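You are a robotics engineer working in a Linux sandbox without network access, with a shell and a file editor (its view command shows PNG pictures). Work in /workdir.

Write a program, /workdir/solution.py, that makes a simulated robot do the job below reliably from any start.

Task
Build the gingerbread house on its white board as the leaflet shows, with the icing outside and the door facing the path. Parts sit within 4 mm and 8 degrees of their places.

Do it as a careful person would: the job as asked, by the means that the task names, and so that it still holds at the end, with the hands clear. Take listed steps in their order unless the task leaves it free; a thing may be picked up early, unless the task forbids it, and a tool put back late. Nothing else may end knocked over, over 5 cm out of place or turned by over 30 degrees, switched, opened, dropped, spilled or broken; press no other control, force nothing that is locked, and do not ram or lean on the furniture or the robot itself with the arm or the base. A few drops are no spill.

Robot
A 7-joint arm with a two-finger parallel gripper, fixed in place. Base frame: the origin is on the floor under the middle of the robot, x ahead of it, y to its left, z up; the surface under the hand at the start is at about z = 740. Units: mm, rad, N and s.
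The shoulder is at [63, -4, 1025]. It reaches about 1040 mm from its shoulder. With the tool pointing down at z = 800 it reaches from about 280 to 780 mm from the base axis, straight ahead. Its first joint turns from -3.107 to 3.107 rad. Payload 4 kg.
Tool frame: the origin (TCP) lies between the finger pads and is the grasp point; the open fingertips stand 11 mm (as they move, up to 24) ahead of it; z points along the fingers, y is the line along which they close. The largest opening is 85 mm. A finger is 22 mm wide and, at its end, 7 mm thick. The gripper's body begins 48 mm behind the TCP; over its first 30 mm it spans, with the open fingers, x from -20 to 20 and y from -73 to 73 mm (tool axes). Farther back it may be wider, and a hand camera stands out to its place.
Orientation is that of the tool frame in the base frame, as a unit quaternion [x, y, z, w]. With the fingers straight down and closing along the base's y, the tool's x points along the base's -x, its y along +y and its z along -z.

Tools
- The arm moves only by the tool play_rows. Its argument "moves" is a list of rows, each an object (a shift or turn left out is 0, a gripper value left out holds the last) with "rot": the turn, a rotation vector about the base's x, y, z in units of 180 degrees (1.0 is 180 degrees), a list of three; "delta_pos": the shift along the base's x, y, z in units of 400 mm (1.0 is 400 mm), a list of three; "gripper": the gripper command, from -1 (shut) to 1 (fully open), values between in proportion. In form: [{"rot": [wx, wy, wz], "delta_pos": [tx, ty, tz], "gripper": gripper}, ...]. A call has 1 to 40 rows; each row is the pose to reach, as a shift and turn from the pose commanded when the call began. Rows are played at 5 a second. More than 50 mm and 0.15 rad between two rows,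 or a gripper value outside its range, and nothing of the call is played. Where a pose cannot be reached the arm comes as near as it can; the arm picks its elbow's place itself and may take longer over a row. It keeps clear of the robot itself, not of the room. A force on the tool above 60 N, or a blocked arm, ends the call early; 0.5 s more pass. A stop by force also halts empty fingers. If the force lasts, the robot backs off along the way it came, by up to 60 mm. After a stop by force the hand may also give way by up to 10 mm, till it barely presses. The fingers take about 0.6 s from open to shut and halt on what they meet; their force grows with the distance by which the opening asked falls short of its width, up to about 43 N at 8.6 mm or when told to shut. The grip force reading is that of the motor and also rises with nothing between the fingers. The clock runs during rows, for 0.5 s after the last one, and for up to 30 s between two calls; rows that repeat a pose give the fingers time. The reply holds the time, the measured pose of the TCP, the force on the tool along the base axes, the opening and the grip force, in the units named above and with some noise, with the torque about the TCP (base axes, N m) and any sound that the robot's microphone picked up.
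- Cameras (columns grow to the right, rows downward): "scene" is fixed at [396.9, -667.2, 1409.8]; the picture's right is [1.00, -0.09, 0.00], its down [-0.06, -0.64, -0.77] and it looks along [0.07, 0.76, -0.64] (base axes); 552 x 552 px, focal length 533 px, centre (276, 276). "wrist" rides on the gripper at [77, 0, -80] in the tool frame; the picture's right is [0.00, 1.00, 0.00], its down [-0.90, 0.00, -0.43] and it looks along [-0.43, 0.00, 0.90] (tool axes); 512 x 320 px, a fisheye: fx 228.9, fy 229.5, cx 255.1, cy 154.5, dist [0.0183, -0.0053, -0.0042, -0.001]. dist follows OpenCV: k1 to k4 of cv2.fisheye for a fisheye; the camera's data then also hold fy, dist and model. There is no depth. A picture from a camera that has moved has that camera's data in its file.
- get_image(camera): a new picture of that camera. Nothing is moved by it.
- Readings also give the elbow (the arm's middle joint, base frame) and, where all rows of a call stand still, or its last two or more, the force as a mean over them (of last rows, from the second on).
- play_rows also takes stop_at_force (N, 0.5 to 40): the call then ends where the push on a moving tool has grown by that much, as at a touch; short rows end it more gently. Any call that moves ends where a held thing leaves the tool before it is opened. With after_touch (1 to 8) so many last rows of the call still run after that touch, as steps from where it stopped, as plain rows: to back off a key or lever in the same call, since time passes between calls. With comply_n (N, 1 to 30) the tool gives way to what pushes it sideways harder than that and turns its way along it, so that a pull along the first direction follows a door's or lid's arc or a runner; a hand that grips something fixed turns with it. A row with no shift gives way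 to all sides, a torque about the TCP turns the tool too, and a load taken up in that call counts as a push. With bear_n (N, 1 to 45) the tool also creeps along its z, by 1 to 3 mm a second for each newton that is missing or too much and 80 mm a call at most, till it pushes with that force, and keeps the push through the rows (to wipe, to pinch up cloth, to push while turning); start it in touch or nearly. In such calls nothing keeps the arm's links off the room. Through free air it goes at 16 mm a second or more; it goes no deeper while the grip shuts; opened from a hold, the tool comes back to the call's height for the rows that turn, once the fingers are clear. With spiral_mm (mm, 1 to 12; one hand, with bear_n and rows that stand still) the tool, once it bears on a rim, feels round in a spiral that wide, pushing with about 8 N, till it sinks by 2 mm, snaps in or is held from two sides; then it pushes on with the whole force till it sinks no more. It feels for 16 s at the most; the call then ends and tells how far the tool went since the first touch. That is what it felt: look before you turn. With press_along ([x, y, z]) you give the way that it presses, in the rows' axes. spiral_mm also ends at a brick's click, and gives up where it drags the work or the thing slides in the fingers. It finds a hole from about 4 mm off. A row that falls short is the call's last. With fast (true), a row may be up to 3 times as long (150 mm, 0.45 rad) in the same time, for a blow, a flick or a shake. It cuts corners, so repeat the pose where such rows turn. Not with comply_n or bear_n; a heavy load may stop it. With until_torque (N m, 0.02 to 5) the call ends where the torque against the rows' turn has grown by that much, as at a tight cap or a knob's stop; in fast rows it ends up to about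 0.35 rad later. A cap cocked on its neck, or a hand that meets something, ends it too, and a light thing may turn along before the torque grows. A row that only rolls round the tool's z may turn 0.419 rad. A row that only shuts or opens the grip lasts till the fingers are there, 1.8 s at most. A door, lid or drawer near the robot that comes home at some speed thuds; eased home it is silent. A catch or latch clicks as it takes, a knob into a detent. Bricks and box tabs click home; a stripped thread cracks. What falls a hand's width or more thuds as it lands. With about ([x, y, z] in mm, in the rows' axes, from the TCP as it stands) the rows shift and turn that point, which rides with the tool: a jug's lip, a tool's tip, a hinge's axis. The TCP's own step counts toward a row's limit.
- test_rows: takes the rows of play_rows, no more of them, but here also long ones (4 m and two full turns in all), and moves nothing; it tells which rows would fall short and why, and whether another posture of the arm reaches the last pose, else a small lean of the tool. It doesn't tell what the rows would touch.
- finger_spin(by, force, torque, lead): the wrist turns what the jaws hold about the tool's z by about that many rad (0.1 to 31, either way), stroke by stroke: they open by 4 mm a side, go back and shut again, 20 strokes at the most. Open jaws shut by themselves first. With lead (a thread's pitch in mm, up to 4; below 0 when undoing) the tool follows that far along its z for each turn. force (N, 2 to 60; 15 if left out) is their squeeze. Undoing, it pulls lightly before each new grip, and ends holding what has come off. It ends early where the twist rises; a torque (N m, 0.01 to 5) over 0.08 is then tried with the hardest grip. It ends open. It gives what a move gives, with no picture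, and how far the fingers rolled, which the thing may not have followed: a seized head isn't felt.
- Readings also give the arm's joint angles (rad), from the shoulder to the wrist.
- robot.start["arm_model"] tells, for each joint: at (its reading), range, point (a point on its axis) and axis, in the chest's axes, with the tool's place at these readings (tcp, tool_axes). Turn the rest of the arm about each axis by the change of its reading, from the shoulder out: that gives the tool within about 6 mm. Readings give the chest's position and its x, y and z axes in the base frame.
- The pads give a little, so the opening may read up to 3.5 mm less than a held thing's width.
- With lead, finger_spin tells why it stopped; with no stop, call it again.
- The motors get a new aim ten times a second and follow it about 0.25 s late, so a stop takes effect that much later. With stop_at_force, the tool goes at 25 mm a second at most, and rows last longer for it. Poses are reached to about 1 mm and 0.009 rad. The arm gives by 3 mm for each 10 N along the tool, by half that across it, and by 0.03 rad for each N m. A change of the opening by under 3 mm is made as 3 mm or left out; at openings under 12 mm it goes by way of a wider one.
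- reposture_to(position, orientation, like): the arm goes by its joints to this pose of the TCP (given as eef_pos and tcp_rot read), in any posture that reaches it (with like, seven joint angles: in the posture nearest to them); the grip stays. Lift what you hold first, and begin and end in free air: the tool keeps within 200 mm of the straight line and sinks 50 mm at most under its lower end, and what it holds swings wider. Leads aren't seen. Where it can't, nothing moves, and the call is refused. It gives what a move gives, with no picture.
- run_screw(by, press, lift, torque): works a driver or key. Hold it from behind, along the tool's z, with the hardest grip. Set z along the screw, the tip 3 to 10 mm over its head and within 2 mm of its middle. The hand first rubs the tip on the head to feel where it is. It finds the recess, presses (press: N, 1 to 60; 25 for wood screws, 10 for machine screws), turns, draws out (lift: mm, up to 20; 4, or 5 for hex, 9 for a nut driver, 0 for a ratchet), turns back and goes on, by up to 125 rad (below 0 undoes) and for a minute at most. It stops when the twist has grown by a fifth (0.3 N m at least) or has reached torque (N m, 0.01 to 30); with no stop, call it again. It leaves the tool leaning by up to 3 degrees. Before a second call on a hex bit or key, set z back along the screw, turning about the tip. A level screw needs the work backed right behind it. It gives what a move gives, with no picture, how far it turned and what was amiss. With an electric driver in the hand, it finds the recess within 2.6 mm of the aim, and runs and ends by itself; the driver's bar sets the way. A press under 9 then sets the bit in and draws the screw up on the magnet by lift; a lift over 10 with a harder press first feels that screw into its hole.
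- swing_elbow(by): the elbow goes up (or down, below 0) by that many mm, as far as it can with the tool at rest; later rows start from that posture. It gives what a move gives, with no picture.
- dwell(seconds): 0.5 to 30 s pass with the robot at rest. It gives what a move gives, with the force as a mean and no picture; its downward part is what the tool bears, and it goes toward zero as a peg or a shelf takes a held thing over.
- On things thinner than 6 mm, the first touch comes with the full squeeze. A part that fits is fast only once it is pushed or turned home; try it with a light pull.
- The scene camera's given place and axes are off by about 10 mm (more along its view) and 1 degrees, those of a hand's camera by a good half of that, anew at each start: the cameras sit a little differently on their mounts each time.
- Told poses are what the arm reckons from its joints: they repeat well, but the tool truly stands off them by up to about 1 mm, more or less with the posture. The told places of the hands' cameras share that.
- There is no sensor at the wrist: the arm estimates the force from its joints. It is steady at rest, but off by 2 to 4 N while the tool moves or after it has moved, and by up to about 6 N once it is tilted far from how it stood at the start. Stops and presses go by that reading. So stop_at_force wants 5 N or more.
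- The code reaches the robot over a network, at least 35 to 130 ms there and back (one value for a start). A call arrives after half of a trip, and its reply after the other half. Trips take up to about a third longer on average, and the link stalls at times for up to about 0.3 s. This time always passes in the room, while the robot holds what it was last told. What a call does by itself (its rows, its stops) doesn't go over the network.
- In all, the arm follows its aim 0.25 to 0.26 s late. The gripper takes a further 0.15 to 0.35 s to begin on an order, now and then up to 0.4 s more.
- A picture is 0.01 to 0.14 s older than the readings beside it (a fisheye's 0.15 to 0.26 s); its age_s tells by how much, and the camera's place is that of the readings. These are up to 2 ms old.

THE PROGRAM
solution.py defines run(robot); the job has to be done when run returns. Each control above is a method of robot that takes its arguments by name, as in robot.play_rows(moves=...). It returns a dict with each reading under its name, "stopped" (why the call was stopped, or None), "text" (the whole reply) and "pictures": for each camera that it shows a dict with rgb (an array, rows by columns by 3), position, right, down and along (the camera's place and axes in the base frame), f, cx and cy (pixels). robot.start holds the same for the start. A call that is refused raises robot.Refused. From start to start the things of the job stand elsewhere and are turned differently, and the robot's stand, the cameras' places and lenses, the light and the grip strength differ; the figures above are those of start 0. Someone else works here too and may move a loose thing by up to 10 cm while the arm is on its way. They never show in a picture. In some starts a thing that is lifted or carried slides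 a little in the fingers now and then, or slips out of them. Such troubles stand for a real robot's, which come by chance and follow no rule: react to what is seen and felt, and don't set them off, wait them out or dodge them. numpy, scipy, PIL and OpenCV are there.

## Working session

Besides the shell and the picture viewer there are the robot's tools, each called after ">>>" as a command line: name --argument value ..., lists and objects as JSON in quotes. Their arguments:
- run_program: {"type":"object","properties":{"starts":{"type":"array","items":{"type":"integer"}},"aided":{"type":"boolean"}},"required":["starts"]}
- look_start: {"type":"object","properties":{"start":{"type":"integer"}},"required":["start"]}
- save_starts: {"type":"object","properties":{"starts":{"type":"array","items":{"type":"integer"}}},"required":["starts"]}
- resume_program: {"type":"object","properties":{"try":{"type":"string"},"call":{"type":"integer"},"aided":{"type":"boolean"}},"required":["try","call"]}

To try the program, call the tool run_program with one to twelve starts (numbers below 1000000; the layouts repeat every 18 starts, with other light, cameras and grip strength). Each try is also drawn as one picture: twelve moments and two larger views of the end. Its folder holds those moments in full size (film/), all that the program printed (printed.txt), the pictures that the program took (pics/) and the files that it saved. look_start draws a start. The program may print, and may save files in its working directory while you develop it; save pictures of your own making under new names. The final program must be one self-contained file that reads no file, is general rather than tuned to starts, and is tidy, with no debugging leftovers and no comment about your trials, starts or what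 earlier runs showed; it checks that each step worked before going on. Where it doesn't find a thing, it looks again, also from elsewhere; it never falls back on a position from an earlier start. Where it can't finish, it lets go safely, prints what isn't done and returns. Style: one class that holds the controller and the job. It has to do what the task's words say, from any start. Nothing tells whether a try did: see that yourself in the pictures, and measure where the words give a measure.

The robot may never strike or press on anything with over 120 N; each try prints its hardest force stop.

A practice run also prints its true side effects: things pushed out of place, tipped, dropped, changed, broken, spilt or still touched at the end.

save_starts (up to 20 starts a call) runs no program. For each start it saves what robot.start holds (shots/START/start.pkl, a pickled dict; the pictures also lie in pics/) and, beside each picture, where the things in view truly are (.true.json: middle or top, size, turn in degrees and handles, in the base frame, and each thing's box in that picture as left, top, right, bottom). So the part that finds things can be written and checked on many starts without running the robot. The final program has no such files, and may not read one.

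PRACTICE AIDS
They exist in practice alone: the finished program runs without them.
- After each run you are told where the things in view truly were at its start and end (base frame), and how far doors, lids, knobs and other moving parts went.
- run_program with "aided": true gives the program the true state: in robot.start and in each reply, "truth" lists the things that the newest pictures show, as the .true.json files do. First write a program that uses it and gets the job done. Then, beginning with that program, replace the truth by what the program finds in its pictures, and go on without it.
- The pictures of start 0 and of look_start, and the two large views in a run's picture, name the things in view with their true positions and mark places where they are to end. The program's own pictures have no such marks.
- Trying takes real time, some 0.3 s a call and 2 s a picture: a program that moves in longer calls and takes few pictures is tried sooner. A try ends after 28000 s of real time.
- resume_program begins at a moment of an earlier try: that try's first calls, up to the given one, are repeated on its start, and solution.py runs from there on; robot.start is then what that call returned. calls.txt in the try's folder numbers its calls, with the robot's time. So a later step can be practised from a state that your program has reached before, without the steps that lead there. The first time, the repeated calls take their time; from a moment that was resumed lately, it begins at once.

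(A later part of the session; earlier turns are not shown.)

>>> run_program --starts '[2,3,4,7,9,10,11,13]' --aided true

```text
start 2: the program ran to its end; ended at 162 s after 83 calls; force stops 0; side effects: wj wall1 is still touched; picture: runs/017_start2/film.png
truly, at the start (base frame, mm): slotted house board middle [604.0, 119.0, 750.0], turned -74.0 degrees; gingerbread window gable middle [613.0, 439.0, 807.0], turned -76.0 degrees; gingerbread door gable middle [555.0, 425.0, 807.0], turned -76.0 degrees; gingerbread wall middle [497.0, 410.0, 783.0], turned -76.0 degrees; gingerbread roof middle [552.0, -197.0, 768.0], turned 78.0 degrees; gingerbread fir tree middle [370.0, 422.0, 784.0], turned -76.0 degrees; peppermint stick middle [642.0, -143.0, 781.0], turned -88.0 degrees; gingerbread wall middle [439.0, 396.0, 783.0], turned -76.0 degrees; gingerbread roof middle [374.0, -163.0, 768.0], turned -103.0 degrees; gingerbread fir tree middle [391.0, 341.0, 784.0], turned -76.0 degrees; peppermint stick middle [646.0, -263.0, 781.0], turned -88.0 degrees; gingerbread chimney middle [706.0, -93.0, 767.0], turned -179.0 degrees; wall rack middle [497.0, 410.0, 748.0], turned -76.0 degrees
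truly, at the end (base frame, mm): slotted house board middle [604.0, 119.0, 750.0], turned -74.0 degrees; gingerbread window gable middle [680.0, 140.0, 811.0], turned 106.0 degrees; gingerbread door gable middle [555.0, 425.0, 807.0], turned -76.0 degrees; gingerbread wall middle [497.0, 410.0, 783.0], turned -76.0 degrees; gingerbread roof middle [552.0, -197.0, 768.0], turned 78.0 degrees; gingerbread fir tree middle [371.0, 422.0, 784.0], turned -76.0 degrees; peppermint stick middle [642.0, -143.0, 781.0], turned -88.0 degrees; gingerbread wall middle [610.0, 175.0, 823.0], turned -164.0 degrees; gingerbread roof middle [374.0, -163.0, 768.0], turned -103.0 degrees; gingerbread fir tree middle [391.0, 341.0, 784.0], turned -76.0 degrees; peppermint stick middle [646.0, -263.0, 781.0], turned -88.0 degrees; gingerbread chimney middle [706.0, -93.0, 767.0], turned -179.0 degrees; leaflet middle [859.0, 131.0, 873.0], turned -90.0 degrees; wall rack middle [497.0, 410.0, 748.0], turned -76.0 degrees; roof rack middle [519.0, -207.0, 748.0], turned -88.0 degrees
b.build()
         ~~~~~~~^^
  File "/workdir/ginger.py", line 1007, in build
    self.install(parts.pop(first), *places.pop(order[first]))
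    ~~~~~~~~~~~~^^^^^^^^^^^^^^^^^^^^^^^^^^^^^^^^^^^^^^^^^^^^^
  File "/workdir/ginger.py", line 983, in install
    raise RuntimeError("jam")
RuntimeError: jam

start 3: the program ran to its end; ended at 432 s after 227 calls; force stops 0; side effects: none; picture: runs/017_start3/film.png
truly, at the start (base frame, mm): slotted house board middle [647.0, 104.0, 750.0], turned 93.0 degrees; gingerbread window gable middle [719.0, 418.0, 807.0], turned -83.0 degrees; gingerbread door gable middle [659.0, 411.0, 807.0], turned -83.0 degrees; gingerbread wall middle [600.0, 403.0, 783.0], turned -83.0 degrees; gingerbread roof middle [627.0, -164.0, 768.0], turned -95.0 degrees; gingerbread fir tree middle [475.0, 430.0, 784.0], turned -83.0 degrees; peppermint stick middle [717.0, -111.0, 781.0], turned -95.0 degrees; gingerbread wall middle [540.0, 395.0, 783.0], turned -83.0 degrees; gingerbread roof middle [476.0, -152.0, 768.0], turned 150.0 degrees; gingerbread fir tree middle [486.0, 346.0, 784.0], turned -83.0 degrees; peppermint stick middle [707.0, -231.0, 781.0], turned -95.0 degrees; gingerbread chimney middle [784.0, -106.0, 767.0], turned -81.0 degrees; roof rack middle [587.0, -161.0, 748.0], turned -95.0 degrees
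truly, at the end (base frame, mm): slotted house board middle [647.0, 104.0, 750.0], turned 93.0 degrees; gingerbread window gable middle [576.0, 100.0, 811.0], turned -87.0 degrees; gingerbread door gable middle [683.0, 105.0, 811.0], turned 93.0 degrees; gingerbread roof middle [633.0, 60.0, 851.0], turned 3.0 degrees; gingerbread fir tree middle [707.0, 7.0, 788.0], turned 93.0 degrees; peppermint stick middle [729.0, 71.0, 785.0], turned -88.0 degrees; gingerbread wall middle [628.0, 154.0, 787.0], turned -177.0 degrees; gingerbread roof middle [628.0, 145.0, 851.0], turned -177.0 degrees; gingerbread fir tree middle [698.0, 205.0, 788.0], turned 93.0 degrees; peppermint stick middle [726.0, 143.0, 785.0], turned -58.0 degrees; gingerbread chimney middle [631.0, 102.0, 882.0], turned -87.0 degrees; leaflet middle [959.0, 0.0, 873.0], turned -77.0 degrees; wall rack middle [600.0, 403.0, 748.0], turned -83.0 degrees; roof rack middle [587.0, -161.0, 748.0], turned -95.0 degrees
done

start 4: the program ran to its end; ended at 184 s after 99 calls; force stops 0; side effects: wj wall0 is still touched; picture: runs/017_start4/film.png
truly, at the start (base frame, mm): slotted house board middle [548.0, 51.0, 750.0], turned -100.0 degrees; gingerbread window gable middle [689.0, 382.0, 807.0], turned -82.0 degrees; gingerbread door gable middle [629.0, 373.0, 807.0], turned -82.0 degrees; gingerbread wall middle [570.0, 365.0, 783.0], turned -82.0 degrees; gingerbread roof middle [598.0, -236.0, 768.0], turned -91.0 degrees; gingerbread fir tree middle [445.0, 390.0, 784.0], turned -82.0 degrees; peppermint stick middle [684.0, -177.0, 781.0], turned -91.0 degrees; gingerbread wall middle [511.0, 356.0, 783.0], turned -82.0 degrees; gingerbread roof middle [441.0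, -321.0, 768.0], turned -1.0 degrees; gingerbread fir tree middle [457.0, 306.0, 784.0], turned -82.0 degrees; peppermint stick middle [682.0, -297.0, 781.0], turned -91.0 degrees; gingerbread chimney middle [766.0, -111.0, 767.0], turned -83.0 degrees; wall rack middle [570.0, 365.0, 748.0], turned -82.0 degrees
truly, at the end (base frame, mm): slotted house board middle [548.0, 51.0, 750.0], turned -100.0 degrees; gingerbread window gable middle [626.0, 37.0, 811.0], turned 80.0 degrees; gingerbread door gable middle [629.0, 373.0, 807.0], turned -82.0 degrees; gingerbread wall middle [577.0, 98.0, 823.0], turned 169.0 degrees; gingerbread roof middle [598.0, -236.0, 768.0], turned -91.0 degrees; gingerbread fir tree middle [445.0, 390.0, 784.0], turned -82.0 degrees; peppermint stick middle [684.0, -177.0, 781.0], turned -91.0 degrees; gingerbread wall middle [557.0, -3.0, 787.0], turned -10.0 degrees; gingerbread roof middle [441.0, -321.0, 768.0], turned -1.0 degrees; gingerbread fir tree middle [457.0, 306.0, 784.0], turned -82.0 degrees; peppermint stick middle [682.0, -297.0, 781.0], turned -91.0 degrees; gingerbread chimney middle [766.0, -111.0, 767.0], turned -83.0 degrees; wall rack middle [570.0, 365.0, 748.0], turned -82.0 degrees; leaflet middle [877.0, 154.0, 873.0], turned -95.0 degrees; roof rack middle [558.0, -235.0, 748.0], turned -91.0 degrees
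b.build()
         ~~~~~~~^^
  File "/workdir/ginger.py", line 1007, in build
    self.install(parts.pop(first), *places.pop(order[first]))
    ~~~~~~~~~~~~^^^^^^^^^^^^^^^^^^^^^^^^^^^^^^^^^^^^^^^^^^^^^
  File "/workdir/ginger.py", line 983, in install
    raise RuntimeError("jam")
RuntimeError: jam

start 7: the program ran to its end; ended at 252 s after 155 calls; force stops 0; side effects: wj roof1 is still touched; picture: runs/017_start7/film.png
truly, at the start (base frame, mm): slotted house board middle [537.0, 122.0, 750.0], turned -7.0 degrees; gingerbread window gable middle [662.0, 362.0, 807.0], turned -89.0 degrees; gingerbread door gable middle [602.0, 360.0, 807.0], turned -89.0 degrees; gingerbread wall middle [542.0, 359.0, 783.0], turned -89.0 degrees; gingerbread roof middle [585.0, -116.0, 768.0], turned -93.0 degrees; gingerbread fir tree middle [421.0, 398.0, 784.0], turned -89.0 degrees; peppermint stick middle [673.0, -62.0, 781.0], turned -93.0 degrees; gingerbread wall middle [482.0, 358.0, 783.0], turned -89.0 degrees; gingerbread roof middle [460.0, -109.0, 768.0], turned -93.0 degrees; gingerbread fir tree middle [423.0, 314.0, 784.0], turned -89.0 degrees; peppermint stick middle [666.0, -182.0, 781.0], turned -93.0 degrees; gingerbread chimney middle [725.0, -120.0, 767.0], turned 119.0 degrees; roof rack middle [545.0, -114.0, 748.0], turned -93.0 degrees
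truly, at the end (base frame, mm): slotted house board middle [537.0, 122.0, 750.0], turned -7.0 degrees; gingerbread window gable middle [548.0, 200.0, 811.0], turned 173.0 degrees; gingerbread door gable middle [533.0, 87.0, 811.0], turned -7.0 degrees; gingerbread wall middle [591.0, 134.0, 787.0], turned 82.0 degrees; gingerbread roof middle [585.0, -116.0, 768.0], turned -93.0 degrees; gingerbread fir tree middle [421.0, 398.0, 784.0], turned -89.0 degrees; peppermint stick middle [674.0, -62.0, 781.0], turned -93.0 degrees; gingerbread wall middle [489.0, 147.0, 787.0], turned -98.0 degrees; gingerbread roof middle [475.0, 148.0, 879.0], turned -94.0 degrees; gingerbread fir tree middle [423.0, 314.0, 784.0], turned -89.0 degrees; peppermint stick middle [666.0, -182.0, 781.0], turned -93.0 degrees; gingerbread chimney middle [725.0, -120.0, 767.0], turned 119.0 degrees; wall rack middle [542.0, 359.0, 748.0], turned -89.0 degrees; roof rack middle [545.0, -114.0, 748.0], turned -93.0 degrees
b.build()
         ~~~~~~~^^
  File "/workdir/ginger.py", line 1007, in build
    self.install(parts.pop(first), *places.pop(order[first]))
    ~~~~~~~~~~~~^^^^^^^^^^^^^^^^^^^^^^^^^^^^^^^^^^^^^^^^^^^^^
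  File "/workdir/ginger.py", line 983, in install
    raise RuntimeError("jam")
RuntimeError: jam

start 9: the program ran to its end; ended at 227 s after 120 calls; force stops 0; side effects: wj gable front is still touched; picture: runs/017_start9/film.png
truly, at the start (base frame, mm): slotted house board middle [659.0, 48.0, 750.0], turned -13.0 degrees; gingerbread window gable middle [731.0, 280.0, 807.0], turned -90.0 degrees; gingerbread door gable middle [671.0, 280.0, 807.0], turned -90.0 degrees; gingerbread wall middle [611.0, 280.0, 783.0], turned -90.0 degrees; gingerbread roof middle [653.0, -213.0, 768.0], turned -93.0 degrees; gingerbread fir tree middle [491.0, 323.0, 784.0], turned -90.0 degrees; peppermint stick middle [741.0, -157.0, 781.0], turned -93.0 degrees; gingerbread wall middle [551.0, 281.0, 783.0], turned -90.0 degrees; gingerbread roof middle [510.0, -240.0, 768.0], turned 86.0 degrees; gingerbread fir tree middle [491.0, 239.0, 784.0], turned -90.0 degrees; peppermint stick middle [735.0, -277.0, 781.0], turned -93.0 degrees; gingerbread chimney middle [885.0, -223.0, 767.0], turned -138.0 degrees; wall rack middle [611.0, 280.0, 748.0], turned -90.0 degrees
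truly, at the end (base frame, mm): slotted house board middle [659.0, 48.0, 750.0], turned -13.0 degrees; gingerbread window gable middle [675.0, 118.0, 811.0], turned 168.0 degrees; gingerbread door gable middle [653.0, 14.0, 847.0], turned -12.0 degrees; gingerbread wall middle [714.0, 55.0, 787.0], turned 78.0 degrees; gingerbread roof middle [653.0, -213.0, 768.0], turned -93.0 degrees; gingerbread fir tree middle [491.0, 323.0, 784.0], turned -90.0 degrees; peppermint stick middle [741.0, -157.0, 781.0], turned -93.0 degrees; gingerbread wall middle [613.0, 77.0, 787.0], turned -103.0 degrees; gingerbread roof middle [510.0, -240.0, 768.0], turned 86.0 degrees; gingerbread fir tree middle [491.0, 239.0, 784.0], turned -90.0 degrees; peppermint stick middle [735.0, -277.0, 781.0], turned -93.0 degrees; gingerbread chimney middle [885.0, -223.0, 767.0], turned -138.0 degrees; roof rack middle [614.0, -211.0, 748.0], turned -93.0 degrees; wall rack middle [611.0, 280.0, 748.0], turned -90.0 degrees; leaflet middle [956.0, 96.0, 873.0], turned -89.0 degrees
b.build()
         ~~~~~~~^^
  File "/workdir/ginger.py", line 1007, in build
    self.install(parts.pop(first), *places.pop(order[first]))
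    ~~~~~~~~~~~~^^^^^^^^^^^^^^^^^^^^^^^^^^^^^^^^^^^^^^^^^^^^^
  File "/workdir/ginger.py", line 983, in install
    raise RuntimeError("jam")
RuntimeError: jam

start 10: the program ran to its end; ended at 412 s after 227 calls; force stops 0; side effects: none; picture: runs/017_start10/film.png
truly, at the start (base frame, mm): slotted house board middle [534.0, 77.0, 750.0], turned -5.0 degrees; gingerbread window gable middle [674.0, 384.0, 807.0], turned -101.0 degrees; gingerbread door gable middle [615.0, 396.0, 807.0], turned -101.0 degrees; gingerbread wall middle [556.0, 407.0, 783.0], turned -101.0 degrees; gingerbread roof middle [594.0, -193.0, 768.0], turned -91.0 degrees; gingerbread fir tree middle [447.0, 472.0, 784.0], turned -101.0 degrees; peppermint stick middle [680.0, -134.0, 781.0], turned -91.0 degrees; gingerbread wall middle [498.0, 419.0, 783.0], turned -101.0 degrees; gingerbread roof middle [444.0, -196.0, 768.0], turned -26.0 degrees; gingerbread fir tree middle [430.0, 390.0, 784.0], turned -101.0 degrees; peppermint stick middle [678.0, -254.0, 781.0], turned -91.0 degrees; gingerbread chimney middle [749.0, -77.0, 767.0], turned -95.0 degrees; roof rack middle [554.0, -192.0, 748.0], turned -91.0 degrees; leaflet middle [885.0, 202.0, 873.0], turned -94.0 degrees; wall rack middle [556.0, 407.0, 748.0], turned -101.0 degrees
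truly, at the end (base frame, mm): slotted house board middle [534.0, 77.0, 750.0], turned -5.0 degrees; gingerbread window gable middle [539.0, 148.0, 811.0], turned 175.0 degrees; gingerbread door gable middle [530.0, 42.0, 811.0], turned -4.0 degrees; gingerbread wall middle [484.0, 100.0, 787.0], turned -95.0 degrees; gingerbread roof middle [493.0, 99.0, 851.0], turned -95.0 degrees; gingerbread fir tree middle [628.0, 15.0, 788.0], turned -4.0 degrees; peppermint stick middle [563.0, -5.0, 785.0], turned -64.0 degrees; gingerbread wall middle [587.0, 91.0, 787.0], turned 86.0 degrees; gingerbread roof middle [577.0, 92.0, 851.0], turned 85.0 degrees; gingerbread fir tree middle [430.0, 30.0, 788.0], turned -4.0 degrees; peppermint stick middle [491.0, 0.0, 785.0], turned -65.0 degrees; gingerbread chimney middle [749.0, -77.0, 767.0], turned -95.0 degrees; roof rack middle [554.0, -192.0, 748.0], turned -91.0 degrees; leaflet middle [885.0, 202.0, 873.0], turned -94.0 degrees; wall rack middle [556.0, 407.0, 748.0], turned -101.0 degrees
done

start 11: the program ran to its end; ended at 357 s after 196 calls; force stops 1, the hardest at 60 N; side effects: wj tree1 is still touched; picture: runs/017_start11/film.png
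truly, at the start (base frame, mm): slotted house board middle [509.0, 105.0, 750.0], turned 105.0 degrees; gingerbread window gable middle [633.0, 403.0, 807.0], turned -95.0 degrees; gingerbread door gable middle [573.0, 408.0, 807.0], turned -95.0 degrees; gingerbread wall middle [513.0, 413.0, 783.0], turned -95.0 degrees; gingerbread roof middle [523.0, -257.0, 768.0], turned -81.0 degrees; gingerbread fir tree middle [398.0, 466.0, 784.0], turned -95.0 degrees; peppermint stick middle [612.0, -122.0, 781.0], turned -83.0 degrees; gingerbread wall middle [454.0, 419.0, 783.0], turned -95.0 degrees; gingerbread roof middle [391.0, -254.0, 768.0], turned -55.0 degrees; gingerbread fir tree middle [390.0, 382.0, 784.0], turned -95.0 degrees; peppermint stick middle [628.0, -241.0, 781.0], turned -83.0 degrees; gingerbread chimney middle [702.0, -145.0, 767.0], turned 5.0 degrees; roof rack middle [496.0, -197.0, 748.0], turned -83.0 degrees; leaflet middle [829.0, 201.0, 873.0], turned -95.0 degrees; wall rack middle [513.0, 413.0, 748.0], turned -95.0 degrees
truly, at the end (base frame, mm): slotted house board middle [509.0, 105.0, 750.0], turned 105.0 degrees; gingerbread window gable middle [440.0, 87.0, 811.0], turned -75.0 degrees; gingerbread door gable middle [543.0, 114.0, 811.0], turned 105.0 degrees; gingerbread wall middle [505.0, 51.0, 787.0], turned 15.0 degrees; gingerbread roof middle [481.0, 141.0, 851.0], turned -165.0 degrees; gingerbread fir tree middle [398.0, 465.0, 784.0], turned -95.0 degrees; peppermint stick middle [612.0, -122.0, 781.0], turned -83.0 degrees; gingerbread wall middle [479.0, 150.0, 787.0], turned -166.0 degrees; gingerbread roof middle [503.0, 59.0, 851.0], turned 15.0 degrees; gingerbread fir tree middle [587.0, 24.0, 818.0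], turned 105.0 degrees; peppermint stick middle [628.0, -241.0, 781.0], turned -83.0 degrees; gingerbread chimney middle [492.0, 101.0, 883.0], turned 105.0 degrees; roof rack middle [496.0, -197.0, 748.0], turned -83.0 degrees; leaflet middle [829.0, 201.0, 873.0], turned -95.0 degrees; wall rack middle [514.0, 413.0, 748.0], turned -95.0 degrees
b.build()
         ~~~~~~~^^
  File "/workdir/ginger.py", line 1007, in build
    self.install(parts.pop(first), *places.pop(order[first]))
    ~~~~~~~~~~~~^^^^^^^^^^^^^^^^^^^^^^^^^^^^^^^^^^^^^^^^^^^^^
  File "/workdir/ginger.py", line 983, in install
    raise RuntimeError("jam")
RuntimeError: jam

start 13: the program ran to its end; ended at 69 s after 25 calls; force stops 0; side effects: none; picture: runs/017_start13/film.png
truly, at the start (base frame, mm): slotted house board middle [586.0, 123.0, 750.0], turned -9.0 degrees; gingerbread window gable middle [594.0, 368.0, 807.0], turned -88.0 degrees; gingerbread door gable middle [534.0, 366.0, 807.0], turned -88.0 degrees; gingerbread wall middle [474.0, 364.0, 783.0], turned -88.0 degrees; gingerbread roof middle [561.0, -144.0, 768.0], turned -98.0 degrees; gingerbread fir tree middle [353.0, 402.0, 784.0], turned -88.0 degrees; peppermint stick middle [653.0, -95.0, 781.0], turned -98.0 degrees; gingerbread wall middle [414.0, 362.0, 783.0], turned -88.0 degrees; gingerbread roof middle [420.0, -112.0, 768.0], turned 6.0 degrees; gingerbread fir tree middle [356.0, 318.0, 784.0], turned -88.0 degrees; peppermint stick middle [637.0, -214.0, 781.0], turned -98.0 degrees; gingerbread chimney middle [766.0, -171.0, 767.0], turned 125.0 degrees; roof rack middle [521.0, -139.0, 748.0], turned -98.0 degrees; wall rack middle [474.0, 364.0, 748.0], turned -88.0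 degrees
truly, at the end (base frame, mm): slotted house board middle [586.0, 123.0, 750.0], turned -9.0 degrees; gingerbread window gable middle [614.0, 348.0, 809.0], turned -92.0 degrees; gingerbread door gable middle [539.0, 352.0, 807.0], turned -92.0 degrees; gingerbread wall middle [479.0, 354.0, 783.0], turned -92.0 degrees; gingerbread roof middle [561.0, -144.0, 768.0], turned -98.0 degrees; gingerbread fir tree middle [360.0, 400.0, 784.0], turned -92.0 degrees; peppermint stick middle [653.0, -95.0, 781.0], turned -98.0 degrees; gingerbread wall middle [419.0, 356.0, 783.0], turned -92.0 degrees; gingerbread roof middle [420.0, -112.0, 768.0], turned 6.0 degrees; gingerbread fir tree middle [358.0, 316.0, 784.0], turned -92.0 degrees; peppermint stick middle [637.0, -214.0, 781.0], turned -98.0 degrees; gingerbread chimney middle [766.0, -171.0, 767.0], turned 125.0 degrees; wall rack middle [479.0, 354.0, 748.0], turned -92.0 degrees; leaflet middle [854.0, 109.0, 873.0], turned -92.0 degrees
rst]))
    ~~~~~~~~~~~~^^^^^^^^^^^^^^^^^^^^^^^^^^^^^^^^^^^^^^^^^^^^^
  File "/workdir/ginger.py", line 982, in install
    if not self.put(part, place, aside):
           ~~~~~~~~^^^^^^^^^^^^^^^^^^^^
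  File "/workdir/ginger.py", line 952, in put
    raise RuntimeError("no way")
RuntimeError: no way
```

```bash
cd /workdir && ls && wc -l ginger.py dev.py dbg.py && sed -n 1,420p ginger.py
```

```text
__pycache__
ba.py
cols.pkl
dbg.py
dev.py
exp.json
explib.py
ginger.py
he14.npy
lay.py
leaf.pkl
old
pics
runs
sheet.py
shots
solution.py
start0
t10.py
t11.py
t12.py
t13.py
t14.py
t15.py
t16.py
truth.py
v
vis.py
 1007 ginger.py
   64 dev.py
   63 dbg.py
 1134 total
"""Builds the gingerbread house of the leaflet on its slotted board."""
import itertools
from types import SimpleNamespace

import cv2
import numpy as np
from scipy.ndimage import gaussian_filter1d, map_coordinates
from scipy.spatial import ConvexHull
from scipy.spatial.transform import Rotation

TABLE = 740.0
SHOULDER = np.array([60.0, 0.0, 1025.0])
UPPER_ARM, FOREARM, HAND = 420.7, 314.5, 309.5
FINGERTIP = 24.0
SHORTEST_SPAN, LONGEST_SPAN = 265.0, 727.0
PLAIN, WHITE, GINGER, WOOD, RED, GREEN, DARK, INK, BRIGHT, HIDDEN = range(10)
TINTS = np.array([[0.92, 0.92, 0.92], [1.0, 1.0, 1.0], [0.7, 0.42, 0.22], [1.05, 0.87, 0.6], [0.7, 0.2, 0.25],
                  [0.2, 0.4, 0.2], [0.3, 0.3, 0.3], [0.5, 0.35, 0.3], [1.12, 1.15, 1.17], [0.2, 0.2, 0.2]])
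SURVEY = [(600, 70), (600, -230), (560, 380)]
SURE = {"board": 0.6, "rack": 0.55, "tray": 0.5, "leaflet": 0.4, "roof": 0.6, "chimney": 0.6}


def pose(x=0.0, y=0.0, z=0.0, roll=0.0, pitch=0.0, yaw=0.0):
    """A 4x4 pose from millimetres and degrees about the fixed x, y and z axes."""
    result = np.eye(4)
    result[:3, :3] = Rotation.from_euler("xyz", [roll, pitch, yaw], degrees=True).as_matrix()
    result[:3, 3] = x, y, z
    return result


def nudge(step):
    """A 4x4 pose from a shift and a rotation vector."""
    result = pose(*step[:3])
    result[:3, :3] = Rotation.from_rotvec(step[3:]).as_matrix()
    return result


def offset(start, end):
    """The shift and rotation vector from one pose to another, in the first one's axes."""
    change = np.linalg.inv(start) @ end
    return np.r_[change[:3, 3], Rotation.from_matrix(change[:3, :3]).as_rotvec()]


def placed(frame, points):
    return points @ frame[:3, :3].T + frame[:3, 3]


def unit(vectors):
    return vectors / (np.linalg.norm(vectors, axis=-1, keepdims=True) + 1e-12)


def box(xs, ys, zs):
    return list(itertools.product(xs, ys, zs))


def upright(outline, ys=(-3.5, 3.5)):
    return [(x, y, z) for x, z in outline for y in ys]


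def level(outline, zs):
    return [(x, y, z) for x, y in outline for z in zs]


def arc(x, y, radius, start=0, end=360, count=13, squash=1.0):
    angles = np.radians(np.linspace(start, end, count))
    return list(zip(x + radius * np.cos(angles), y + squash * radius * np.sin(angles)))


def turned(profile, count=17):
    return [point for radius, z in profile for point in level(arc(0, 0, radius, count=count), [z])]


def mirrored(outline):
    return outline + [(-x, z) for x, z in reversed(outline)]


def dots_along(corners, spacing):
    """Evenly spread points on a polyline, with their tangents."""
    rows = []
    for start, end in zip(np.array(corners[:-1], float), np.array(corners[1:], float)):
        count = max(1, round(np.linalg.norm(end - start) / spacing))
        rows += [np.r_[start + (end - start) * (k + 0.5) / count, unit(end - start)] for k in range(count)]
    return rows


def shape(pieces, icing=(), spacing=4.0):
    """A body of convex coloured pieces: its planes, surface points, edges and icing lines."""
    planes, cloud, edges, skins = [], [], [], {}
    for colour, corners in pieces:
        hull = ConvexHull(np.array(corners, float))
        planes.append(np.unique(hull.equations.round(5) + 0.0, axis=0))
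        for face, (triangle, others) in enumerate(zip(hull.simplices, hull.neighbors)):
            points = hull.points[triangle]
            count = int(np.linalg.norm(points - np.roll(points, 1, 0), axis=1).max() / spacing) + 1
            shares = np.array([(i, j, count - i - j) for i in range(count + 1) for j in range(count + 1 - i)])
            cloud += list(shares @ points / count)
            area = np.linalg.norm(np.cross(points[1] - points[0], points[2] - points[0]))
            skins.setdefault(colour, []).append((area, points))
            for k, other in enumerate(others):
                if other > face and hull.equations[face, :3] @ hull.equations[other, :3] < 0.999:
                    edges += dots_along(np.delete(points, k, 0), spacing)
    cloud, edges = np.array(cloud), np.array(edges)
    cloud = cloud[np.unique((cloud / [spacing, spacing, spacing]).round(), axis=0, return_index=True)[1]]
    edges = edges[np.unique(edges[:, :3].round(), axis=0, return_index=True)[1]]
    corners = np.vstack([corners for _, corners in pieces])
    centre = (corners.min(0) + corners.max(0)) / 2
    counts = [len(group) for group in planes]
    chance, probes = np.random.default_rng(0), []
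    for areas, triangles in (map(np.array, zip(*skin)) for skin in skins.values()):
        chosen = triangles[chance.choice(len(areas), 70, p=areas / areas.sum())]
        probes.append(np.einsum("nk,nkj->nj", chance.dirichlet([1, 1, 1], 70), chosen))
    rim = edges[chance.choice(len(edges), 120), :3]
    probes.append(rim + 8 * unit((rim - centre) / np.ptp(corners, axis=0)))
    return SimpleNamespace(
        planes=np.vstack(planes), owner=np.repeat(np.arange(len(counts)), counts),
        starts=np.cumsum([0] + counts[:-1]), colours=np.array([colour for colour, _ in pieces]),
        corners=corners, cloud=np.vstack([cloud, corners]), edges=edges, probes=np.vstack(probes),
        icing=np.array([dot for line in icing for dot in dots_along(line, spacing)]).reshape(-1, 6),
        centre=centre, radius=np.linalg.norm(corners - centre, axis=1).max())


def tab(half):
    return GINGER, box((-half, half), (-3.5, 3.5), (0, -8)) + box((2 - half, half - 2), (-1.5, 1.5), [-10])


def piped(outline):
    return upright(outline, [-3.9])


def gable_shape(door):
    pieces = [(GINGER, upright(mirrored([(55, 0), (55, 65), (0, 111.15)]))), tab(30)]
    peg = upright([(28.3, 0), (28.3, 9), (30.7, 12), (41.9, 12), (44.3, 9), (44.3, 0)])
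    pieces += [(GINGER, placed(pose(z=111.15, pitch=40, yaw=yaw), np.array(peg))) for yaw in (0, 180)]
    icing = [piped(mirrored([(51, 3), (51, 62.5), (0.01, 105.5)]))]
    if door:
        doorway = [(15.5, 2)] + arc(0, 35.2, 15.5, 0, 180, 9) + [(-15.5, 2)]
        return shape(pieces + [(RED, upright(doorway, (-3.7, -3)))], icing + [piped(doorway)])
    frame = mirrored([(0.01, 37.5), (14, 37.5), (14, 65.5), (0.01, 65.5)])
    return shape(pieces + [(HIDDEN, box((-12, 12), (-3.6, 3.6), (40, 64)))], icing + [piped(frame)])


def wall_shape():
    windows = [(WHITE, box((x - 12.5, x + 12.5), (-4, -3), (16.5, 41.5))) for x in (-22.5, 22.5)]
    scallops = [piped(arc(x, 58, 7.5, 200, 340, 5)) for x in np.arange(-37.5, 38, 15)]
    return shape([(GINGER, box((-49, 49), (-3.5, 3.5), (0, 63))), tab(24)] + windows, scallops)


def tree_shape():
    tiers = [mirrored(side) for side in ([(22, 0), (9.4, 23)], [(18, 23), (7, 44)], [(13, 44), (0, 66)])]
    return shape([(GINGER, upright(tier)) for tier in tiers] + [tab(8)]
                 + [(GREEN, upright(tier, (-3.8, -3))) for tier in tiers], spacing=3)


def roof_shape():
    pieces = [(GINGER, box(xs, (-44, top), (0, 7)))
              for xs, top in (((-70, -9.8), 43.6), ((-9.8, 9.8), 35.5), ((9.8, 70), 43.6))]
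    pieces += [(DARK, box((x - 4.6, x + 4.6), (-1.15, 16.65), (6, 7.1))) for x in (-53.5, 53.5)]
    pieces.append((RED, turned([(9.2, 7), (9.2, 15), (8, 19.5), (4.6, 23), (0.5, 24)])))
    rows = {31: np.arange(-60, 61, 15), 13.6: (-37.5, -22.5, 22.5, 37.5), -3.4: (-30, -15, 15, 30),
            -16.6: np.arange(-52.5, 53, 15), -30.6: np.arange(-60, 61, 15)}
    return shape(pieces, [level(arc(x, y, 7.5, 205, 335, 4), [7.4]) for y, xs in rows.items() for x in xs])


def chimney_shape():
    pieces = [(WHITE, box((-18, 18), (-9.5, 9.5), (50.5, 55))),
              (GINGER, box((-17, 17), (-8, 8), (20.5, 50.5))),
              (GINGER, upright(mirrored([(4, 0), (6, 2), (6, 20.5)]), (-8, 8)))]
    pieces += [(GINGER, upright([(6 * s, 20.5), (17 * s, 11.5), (17 * s, 20.5)], (-8, 8))) for s in (-1, 1)]
    return shape(pieces, [upright([(-15, z), (15, z)], [y]) for z in (30, 40) for y in (-8.4, 8.4)], spacing=3)


def stick_shape():
    ball = turned(arc(0, 61.5, 8.5, -80, 80, 7))
    return shape([(RED, ball), (WHITE, turned([(3.5, 0), (5, 1.5), (5, 55)]))], spacing=3)


def board_shape():
    slots = [(0, 71.3, 30.5, 3.9), (0, -35.3, 30.5, 3.9), (51.4, 18, 3.9, 24.6), (-51.4, 18, 3.9, 24.6),
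             (98.6, -54.7, 8.5, 3.9), (-98.6, -54.7, 8.5, 3.9)]
    pieces = [(BRIGHT, box((-130, 130), (-100, 100), (-20, 0))),
              (RED, box((-130.3, 130.3), (-100.3, 100.3), (-16, -4)))]
    pieces += [(DARK, box((x - a, x + a), (y - b, y + b), (-1, 0.05))) for x, y, a, b in slots]
    pieces += [(DARK, level(arc(x, -79.7, 5.35), (-1, 0.05))) for x in (-35.9, 35.9)]
    pieces += [(GINGER, level(arc(0, y, 11, count=17, squash=0.67), (-0.2, 0.3))) for y in (-53, -71, -89)]
    return shape(pieces, spacing=6)


def hand_shape(gap, fingers_only=False):
    """The gripper at an opening, with its camera and the wrist, in tool axes."""
    half = gap / 2
    tip = FINGERTIP - 57 * (1 - np.sqrt(1 - ((half - 5) / 57) ** 2))
    pieces = [box((-20, 20), (-75, 75), (-78, -48)),
              box((-38, 38), (-45, 45), [-100]) + box((-22, 22), (-70, 70), [-78]),
              turned([(47, -100), (47, -HAND - 46)], 9),
              box((66, 102), (-14, 14), (-120, -80)) + box([38], (-14, 14), (-132, -103)),
              box((-57, -30), (-20, 20), (-128, -84)), box((0, 83), (-47, 47), (-166, -138))]
    for s in (-1, 1):
        pieces.append(box((-11, 11), (s * half, s * (half + 7)), (tip, tip - 37.5))
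                      + box((-11, 11), [s * (half + 14)], (tip - 6.5, tip - 37.5)))
        pieces.append(box((-14, 14), (s * (half + 2), s * (half + 15)), [tip - 28])
                      + box((-20, 20), (s * (half + 4), s * (half + 37 - 0.13 * gap)), [tip - 44])
                      + box((-20, 20), (s * 8, s * (64 + 0.13 * gap)), [-65]))
    return shape([(HIDDEN, piece) for piece in (pieces[:1] + pieces[6:] if fingers_only else pieces)], spacing=40)


def cast(body, origin, rays):
    """Where rays first meet a shape: distance, colour and surface normal, all in the shape's axes."""
    distance, colour, normal = np.full(len(rays), np.inf), np.zeros(len(rays), int), np.zeros((len(rays), 3))
    middle = body.centre - origin
    near = np.flatnonzero(middle @ middle - (unit(rays) @ middle) ** 2 < body.radius ** 2 + 1)
    slope = rays[near] @ body.planes[:, :3].T + 1e-12
    reach = -(body.planes[:, :3] @ origin + body.planes[:, 3]) / slope
    inward = np.where(slope < 0, reach, -np.inf)
    enter = np.maximum.reduceat(inward, body.starts, axis=1)
    leave = np.minimum.reduceat(np.where(slope > 0, reach, np.inf), body.starts, axis=1)
    enter[(enter > leave) | (enter < 0)] = np.inf
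    piece = enter.argmin(1)
    distance[near], colour[near] = enter.min(1), body.colours[piece]
    normal[near] = body.planes[np.where(body.owner == piece[:, None], inward, -np.inf).argmax(1), :3]
    return distance, colour, normal


def leaflet_shape():
    """The leaflet leans back from its lower edge; its brown pictures tell where it stands."""
    pictures = [(96, 52, 25, 24), (-95, 58, 24, 22), (-40, 235, 10, 11), (55, 232, 17, 12), (147, 232, 19, 14),
                (-147, 138, 17, 16), (-50, 112, 25, 10), (50, 137, 19, 16), (150, 137, 19, 16)]
    pieces = [(WHITE, box((-210, 210), (0, 3), (0, 297)))]
    pieces += [(INK, box((x - a, x + a), (-0.3, 1), (z - b, z + b))) for x, z, a, b in pictures]
    return shape([(colour, placed(pose(roll=-27), np.array(corners))) for colour, corners in pieces], spacing=12)


def rack_shape(half_width):
    return shape([(WOOD, box((-half_width, half_width), (-150, 150), (-16, 0)))], spacing=8)


def gap_to(body, points):
    """How near the points come to a shape, negative if one is inside."""
    low, high = body.corners.min(0) - 40, body.corners.max(0) + 40
    points = points[((points > low) & (points < high)).all(1)]
    sides = points @ body.planes[:, :3].T + body.planes[:, 3]
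    return np.maximum.reduceat(sides, body.starts, axis=1).min(initial=40.0)


def arm_joints(tool):
    """Joint angles for a tool pose with the elbow up, or None where the arm can't get there."""
    wrist = tool[:3, 3] - HAND * tool[:3, 2] - SHOULDER
    span = np.linalg.norm(wrist)
    if not SHORTEST_SPAN < span < LONGEST_SPAN:
        return None
    elbow = np.arccos((span ** 2 - UPPER_ARM ** 2 - FOREARM ** 2) / (2 * UPPER_ARM * FOREARM))
    turn = np.arctan2(wrist[1], wrist[0])
    lean = np.arccos(wrist[2] / span) - np.arcsin(FOREARM * np.sin(elbow) / span)
    rest = Rotation.from_euler("ZY", [turn, lean + elbow]).as_matrix().T @ tool[:3, :3] * [-1, -1, 1]
    joints = np.array([turn, lean, 0, elbow, -np.arctan2(rest[1, 2], rest[0, 2]), np.arccos(rest[2, 2]),
                       -np.arctan2(rest[2, 1], -rest[2, 0])])
    return joints if abs(turn) < 1.6 and abs(joints[4]) < 2.3 and 0.15 < joints[5] < 1.98 else None


def tool_poses(joints):
    """The tool's poses for rows of joint angles with the elbow up."""
    upper = Rotation.from_euler("ZY", joints[:, :2])
    lower = Rotation.from_euler("ZY", np.c_[joints[:, 0], joints[:, 1] + joints[:, 3]])
    axes = (lower * Rotation.from_euler("ZYZ", joints[:, 4:] * [-1, 1, -1])).as_matrix() * [-1, -1, 1]
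    poses = np.tile(np.eye(4), (len(joints), 1, 1))
    poses[:, :3, :3] = axes
    poses[:, :3, 3] = (SHOULDER + upper.apply([0, 0, UPPER_ARM]) + lower.apply([0, 0, FOREARM])
                       + HAND * axes[:, :, 2])
    return poses


def strain(tool):
    """How awkward a tool pose is for the arm: 0 is easy, infinite is out of reach."""
    joints = arm_joints(tool)
    if joints is None or abs(joints[6]) > 2.85:
        return np.inf
    excess = [0.75 - joints[3], joints[3] - 2.2, joints[5] - 1.75, 0.5 - joints[5], abs(joints[6]) - 2.5]
    return 60 * np.maximum(excess, 0).sum()


def straight(start, end, step):
    """Poses on the straight way from one pose to another, the first one left out."""
    change = offset(start, end)
    count = int(max(np.linalg.norm(change[:3]) / step, np.linalg.norm(change[3:]) / 0.11)) + 1
    return [start @ nudge(change * k / count) for k in range(1, count + 1)]


def swing(stations, fineness=1):
    """Poses on the way through these joint angles, a row apart or some times finer."""
    poses = []
    for start, end in zip(stations[:-1], stations[1:]):
        rough = tool_poses(np.linspace(start, end, 9))
        steps = np.array([offset(a, b) for a, b in zip(rough[:-1], rough[1:])])
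        count = int(8 * max(np.linalg.norm(steps[:, :3], axis=1).max() / 32,
                            np.linalg.norm(steps[:, 3:], axis=1).max() / 0.12)) + 1
        poses += list(tool_poses(np.linspace(start, end, count * fineness + 1)[1:]))
        poses.append(poses[-1])
    return poses


def raised(tool, height):
    """A tool pose lifted by some height, and drawn in where the arm would be too short for that."""
    lifted = pose(z=height) @ tool
    wrist = lifted[:3, 3] - HAND * lifted[:3, 2] - SHOULDER
    spare = np.sqrt(max((LONGEST_SPAN - 1) ** 2 - wrist[2] ** 2, 0)) - np.linalg.norm(wrist[:2])
    lifted[:2, 3] += unit(wrist[:2]) * min(spare, 0)
    return lifted


def ramp(values, low, high):
    return np.clip((values - low) / (high - low), 0, 1)


def likenesses(rgb):
    """For each pixel of a white-balanced picture, how much it looks like each of the colours."""
    red, green, blue = np.moveaxis(np.log(cv2.GaussianBlur(rgb, (0, 0), 0.7) + 0.03), 2, 0)
    hue, strength = np.degrees(np.arctan2(green - blue, red - green)), np.hypot(red - green, green - blue)
    maps = np.zeros(rgb.shape[:2] + (HIDDEN + 1,), np.float32)
    tinted, grey = ramp(strength, 0.1, 0.25), ramp(strength, 0.3, 0.15)
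    woody = ramp(hue, 49, 54) * ramp(strength, 0.68, 0.55)
    maps[..., WOOD] = tinted * woody * ramp(hue, 80, 70)
    maps[..., GINGER] = tinted * (1 - woody) * ramp(hue, 20, 32) * ramp(hue, 70, 60) * ramp(red, -1.2, -0.7)
    maps[..., RED] = ramp(strength, 0.15, 0.4) * ramp(np.abs(hue), 30, 18)
    maps[..., GREEN] = tinted * ramp(hue, 68, 85)
    maps[..., WHITE] = grey * ramp(green, -0.6, -0.2)
    maps[..., BRIGHT] = maps[..., WHITE] * (0.6 + 0.4 * ramp(green, 0.0, 0.12))
    maps[..., DARK] = ramp(cv2.morphologyEx(green, cv2.MORPH_BLACKHAT, np.ones((17, 17))), 0.15, 0.6)
    maps[..., INK] = ramp(green, -0.1, -0.5) * ramp(strength, 0.04, 0.15)
    return maps


def project(picture, points):
    """Pixels of points in the base frame; far outside the picture for those that the lens doesn't see."""
    local = placed(np.linalg.inv(picture.told @ picture.eye.local), points)
    side = np.hypot(local[..., 0], local[..., 1]) + 1e-9
    angle = np.arctan2(side, local[..., 2])
    if picture.dist is None:
        radius = np.tan(np.minimum(angle, 1.4))
    else:
        radius = np.where(angle > 1.3, 9, angle * np.polyval(picture.dist, angle ** 2))
    return local[..., :2] * (radius / side)[..., None] * picture.focal + picture.centre


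def sight(picture, pixels):
    """The camera's place and the rays through some pixels, in the base frame."""
    flat = (pixels - picture.centre) / picture.focal
    radius = np.linalg.norm(flat, axis=1)
    angle = np.arctan(radius)
    for _ in range(0 if picture.dist is None else 4):
        angle = radius / np.polyval(picture.dist, np.minimum(angle, 1.4) ** 2)
    frame = picture.told @ picture.eye.local
    return frame[:3, 3], np.c_[unit(flat) * np.sin(angle)[:, None], np.cos(angle)] @ frame[:3, :3].T


def in_view(picture, pixels, border=3):
    inside = ((pixels >= border) & (pixels <= np.array(picture.rgb.shape[1::-1]) - 1 - border)).all(-1)
    return inside & (picture.dist is None or np.linalg.norm(pixels - picture.centre, axis=-1) < 243)


def sampled(image, pixels):
    """An image's values at a table of pixels."""
    return cv2.remap(image, pixels.astype(np.float32), None, cv2.INTER_CUBIC, borderMode=cv2.BORDER_REPLICATE)


DOWN = pose(pitch=180)
ROOF = pose(z=111.15, roll=40) @ pose(y=-44.05)

# The leaflet's steps. Each place is a pose on the board, and the side step that keeps a part off its neighbours.
STEPS = [("window gable", [(pose(0, 71.3, yaw=180), (0, 0))]),
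         ("wall", [(pose(51.4, 18, yaw=90), (0, -5)), (pose(-51.4, 18, yaw=-90), (0, -5))]),
         ("door gable", [(pose(0, -35.3), (0, -6))]),
         ("roof", [(pose(0, 18, yaw=90) @ ROOF, (0, 0)), (pose(0, 18, yaw=-90) @ ROOF, (0, 0))]),
         ("chimney", [(pose(0, 18, 94.7), (0, 0))]),
         ("tree", [(pose(98.6, -54.7), (0, 0)), (pose(-98.6, -54.7), (0, 0))]),
         ("stick", [(pose(35.9, -79.7, -10), (0, 0)), (pose(-35.9, -79.7, -10), (0, 0))])]


class HouseBuilder:
    """Keeps a model of the table up to date from pictures, and moves the parts to their places."""

    def __init__(self, robot):
        self.robot = robot
        self.hand = SimpleNamespace(name="hand", parent=None, local=None)
        self.pinch = SimpleNamespace(name="pinch", number=None, local=np.eye(4))
        self.eyes = {name: SimpleNamespace(name=name, local=np.eye(4), white=None) for name in ("scene", "wrist")}
        self.mount, self.opening, self.hand_shapes, self.things = None, 85.0, {}, []
        self.note(robot.start)
        self.board = self.add("board", board_shape(), BRIGHT, height=20)
        self.rack = self.add("rack", rack_shape(85), WOOD, height=16)
        self.tray = self.add("tray", rack_shape(90), WOOD, height=16)
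        self.leaflet = self.add("leaflet", leaflet_shape(), WHITE, height=0)
        plate = dict(parent=self.rack, yaws=(0, 180), depth=12, gap=26, grip=0, width=7, foot=10, turns=(0,),
                     hover=45, play=[0.4, 0.4, 0.2, 0.5, 0.2, 0.3], slack=[1, 0.3, 1, 0.3, 1, 0.3])
        around = range(0, 360, 30)
        self.parts = [
            self.add("window gable", gable_shape(False), GINGER, local=pose(0, 120), pivots=[(0, 90, 0)], **plate),
            self.add("door gable", gable_shape(True), GINGER, local=pose(0, 60), pivots=[(0, 90, 0)], **plate)]
        self.parts += [self.add("wall", wall_shape(), GINGER, local=pose(0, y), **dict(plate, gap=22, hover=40),
                                pivots=[(0, 50, 0), (0, 59, 10), (22, 57, 14), (-22, 57, 14), (33, 57, 20), (-33, 57, 20)])
                       for y in (-60, 0)]
        self.parts += [self.add("tree", tree_shape(), GINGER, local=pose(x, -120), pivots=[(0, 46, 0)], **plate)
                       for x in (-42, 42)]
        self.parts += [self.add("roof", roof_shape(), GINGER, height=16, yaws=around, depth=10, gap=44, grip=13.5,
                                width=18.4, foot=12, turns=(0,), pivots=[(0, 19.5, 0)], hover=35,
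                                play=[0.8, 0.8, 0.5, 1, 0.5, 0.5], slack=[1.5, 1.5, 1.5, 3, 3, 3]) for _ in range(2)]
        self.parts.append(self.add("chimney", chimney_shape(), GINGER, height=0, yaws=(0, 90, 180, 270), depth=10,
                                   gap=44, grip=0, width=19, foot=24, turns=(0, 180), pivots=[(0, 48, 0)], hover=35,
                                   play=[1, 1.5, 1, 2, 2, 3], slack=[1, 0.5, 1, 1, 1, 1]))
        self.parts += [self.add("stick", stick_shape(), RED, parent=self.tray, local=pose(x, 125, -10), yaws=around,
                                depth=9, gap=40, grip=13, width=17, foot=10, turns=around, pivots=[(0, 61.5, 0)],
                                hover=35, play=[0.4, 0.4, 0.2, 2, 2, 0], slack=[1, 1, 0.5, 1, 1, 0]) for x in (-60, 60)]

    # The model of the table

    def add(self, name, body, colour, parent=None, local=None, **traits):
        thing = SimpleNamespace(name=name, number=len(self.things), shape=body, colour=colour, parent=parent,
                                local=local, **traits)
        self.things.append(thing)
        return thing

    def where(self, thing, picture=None):
```

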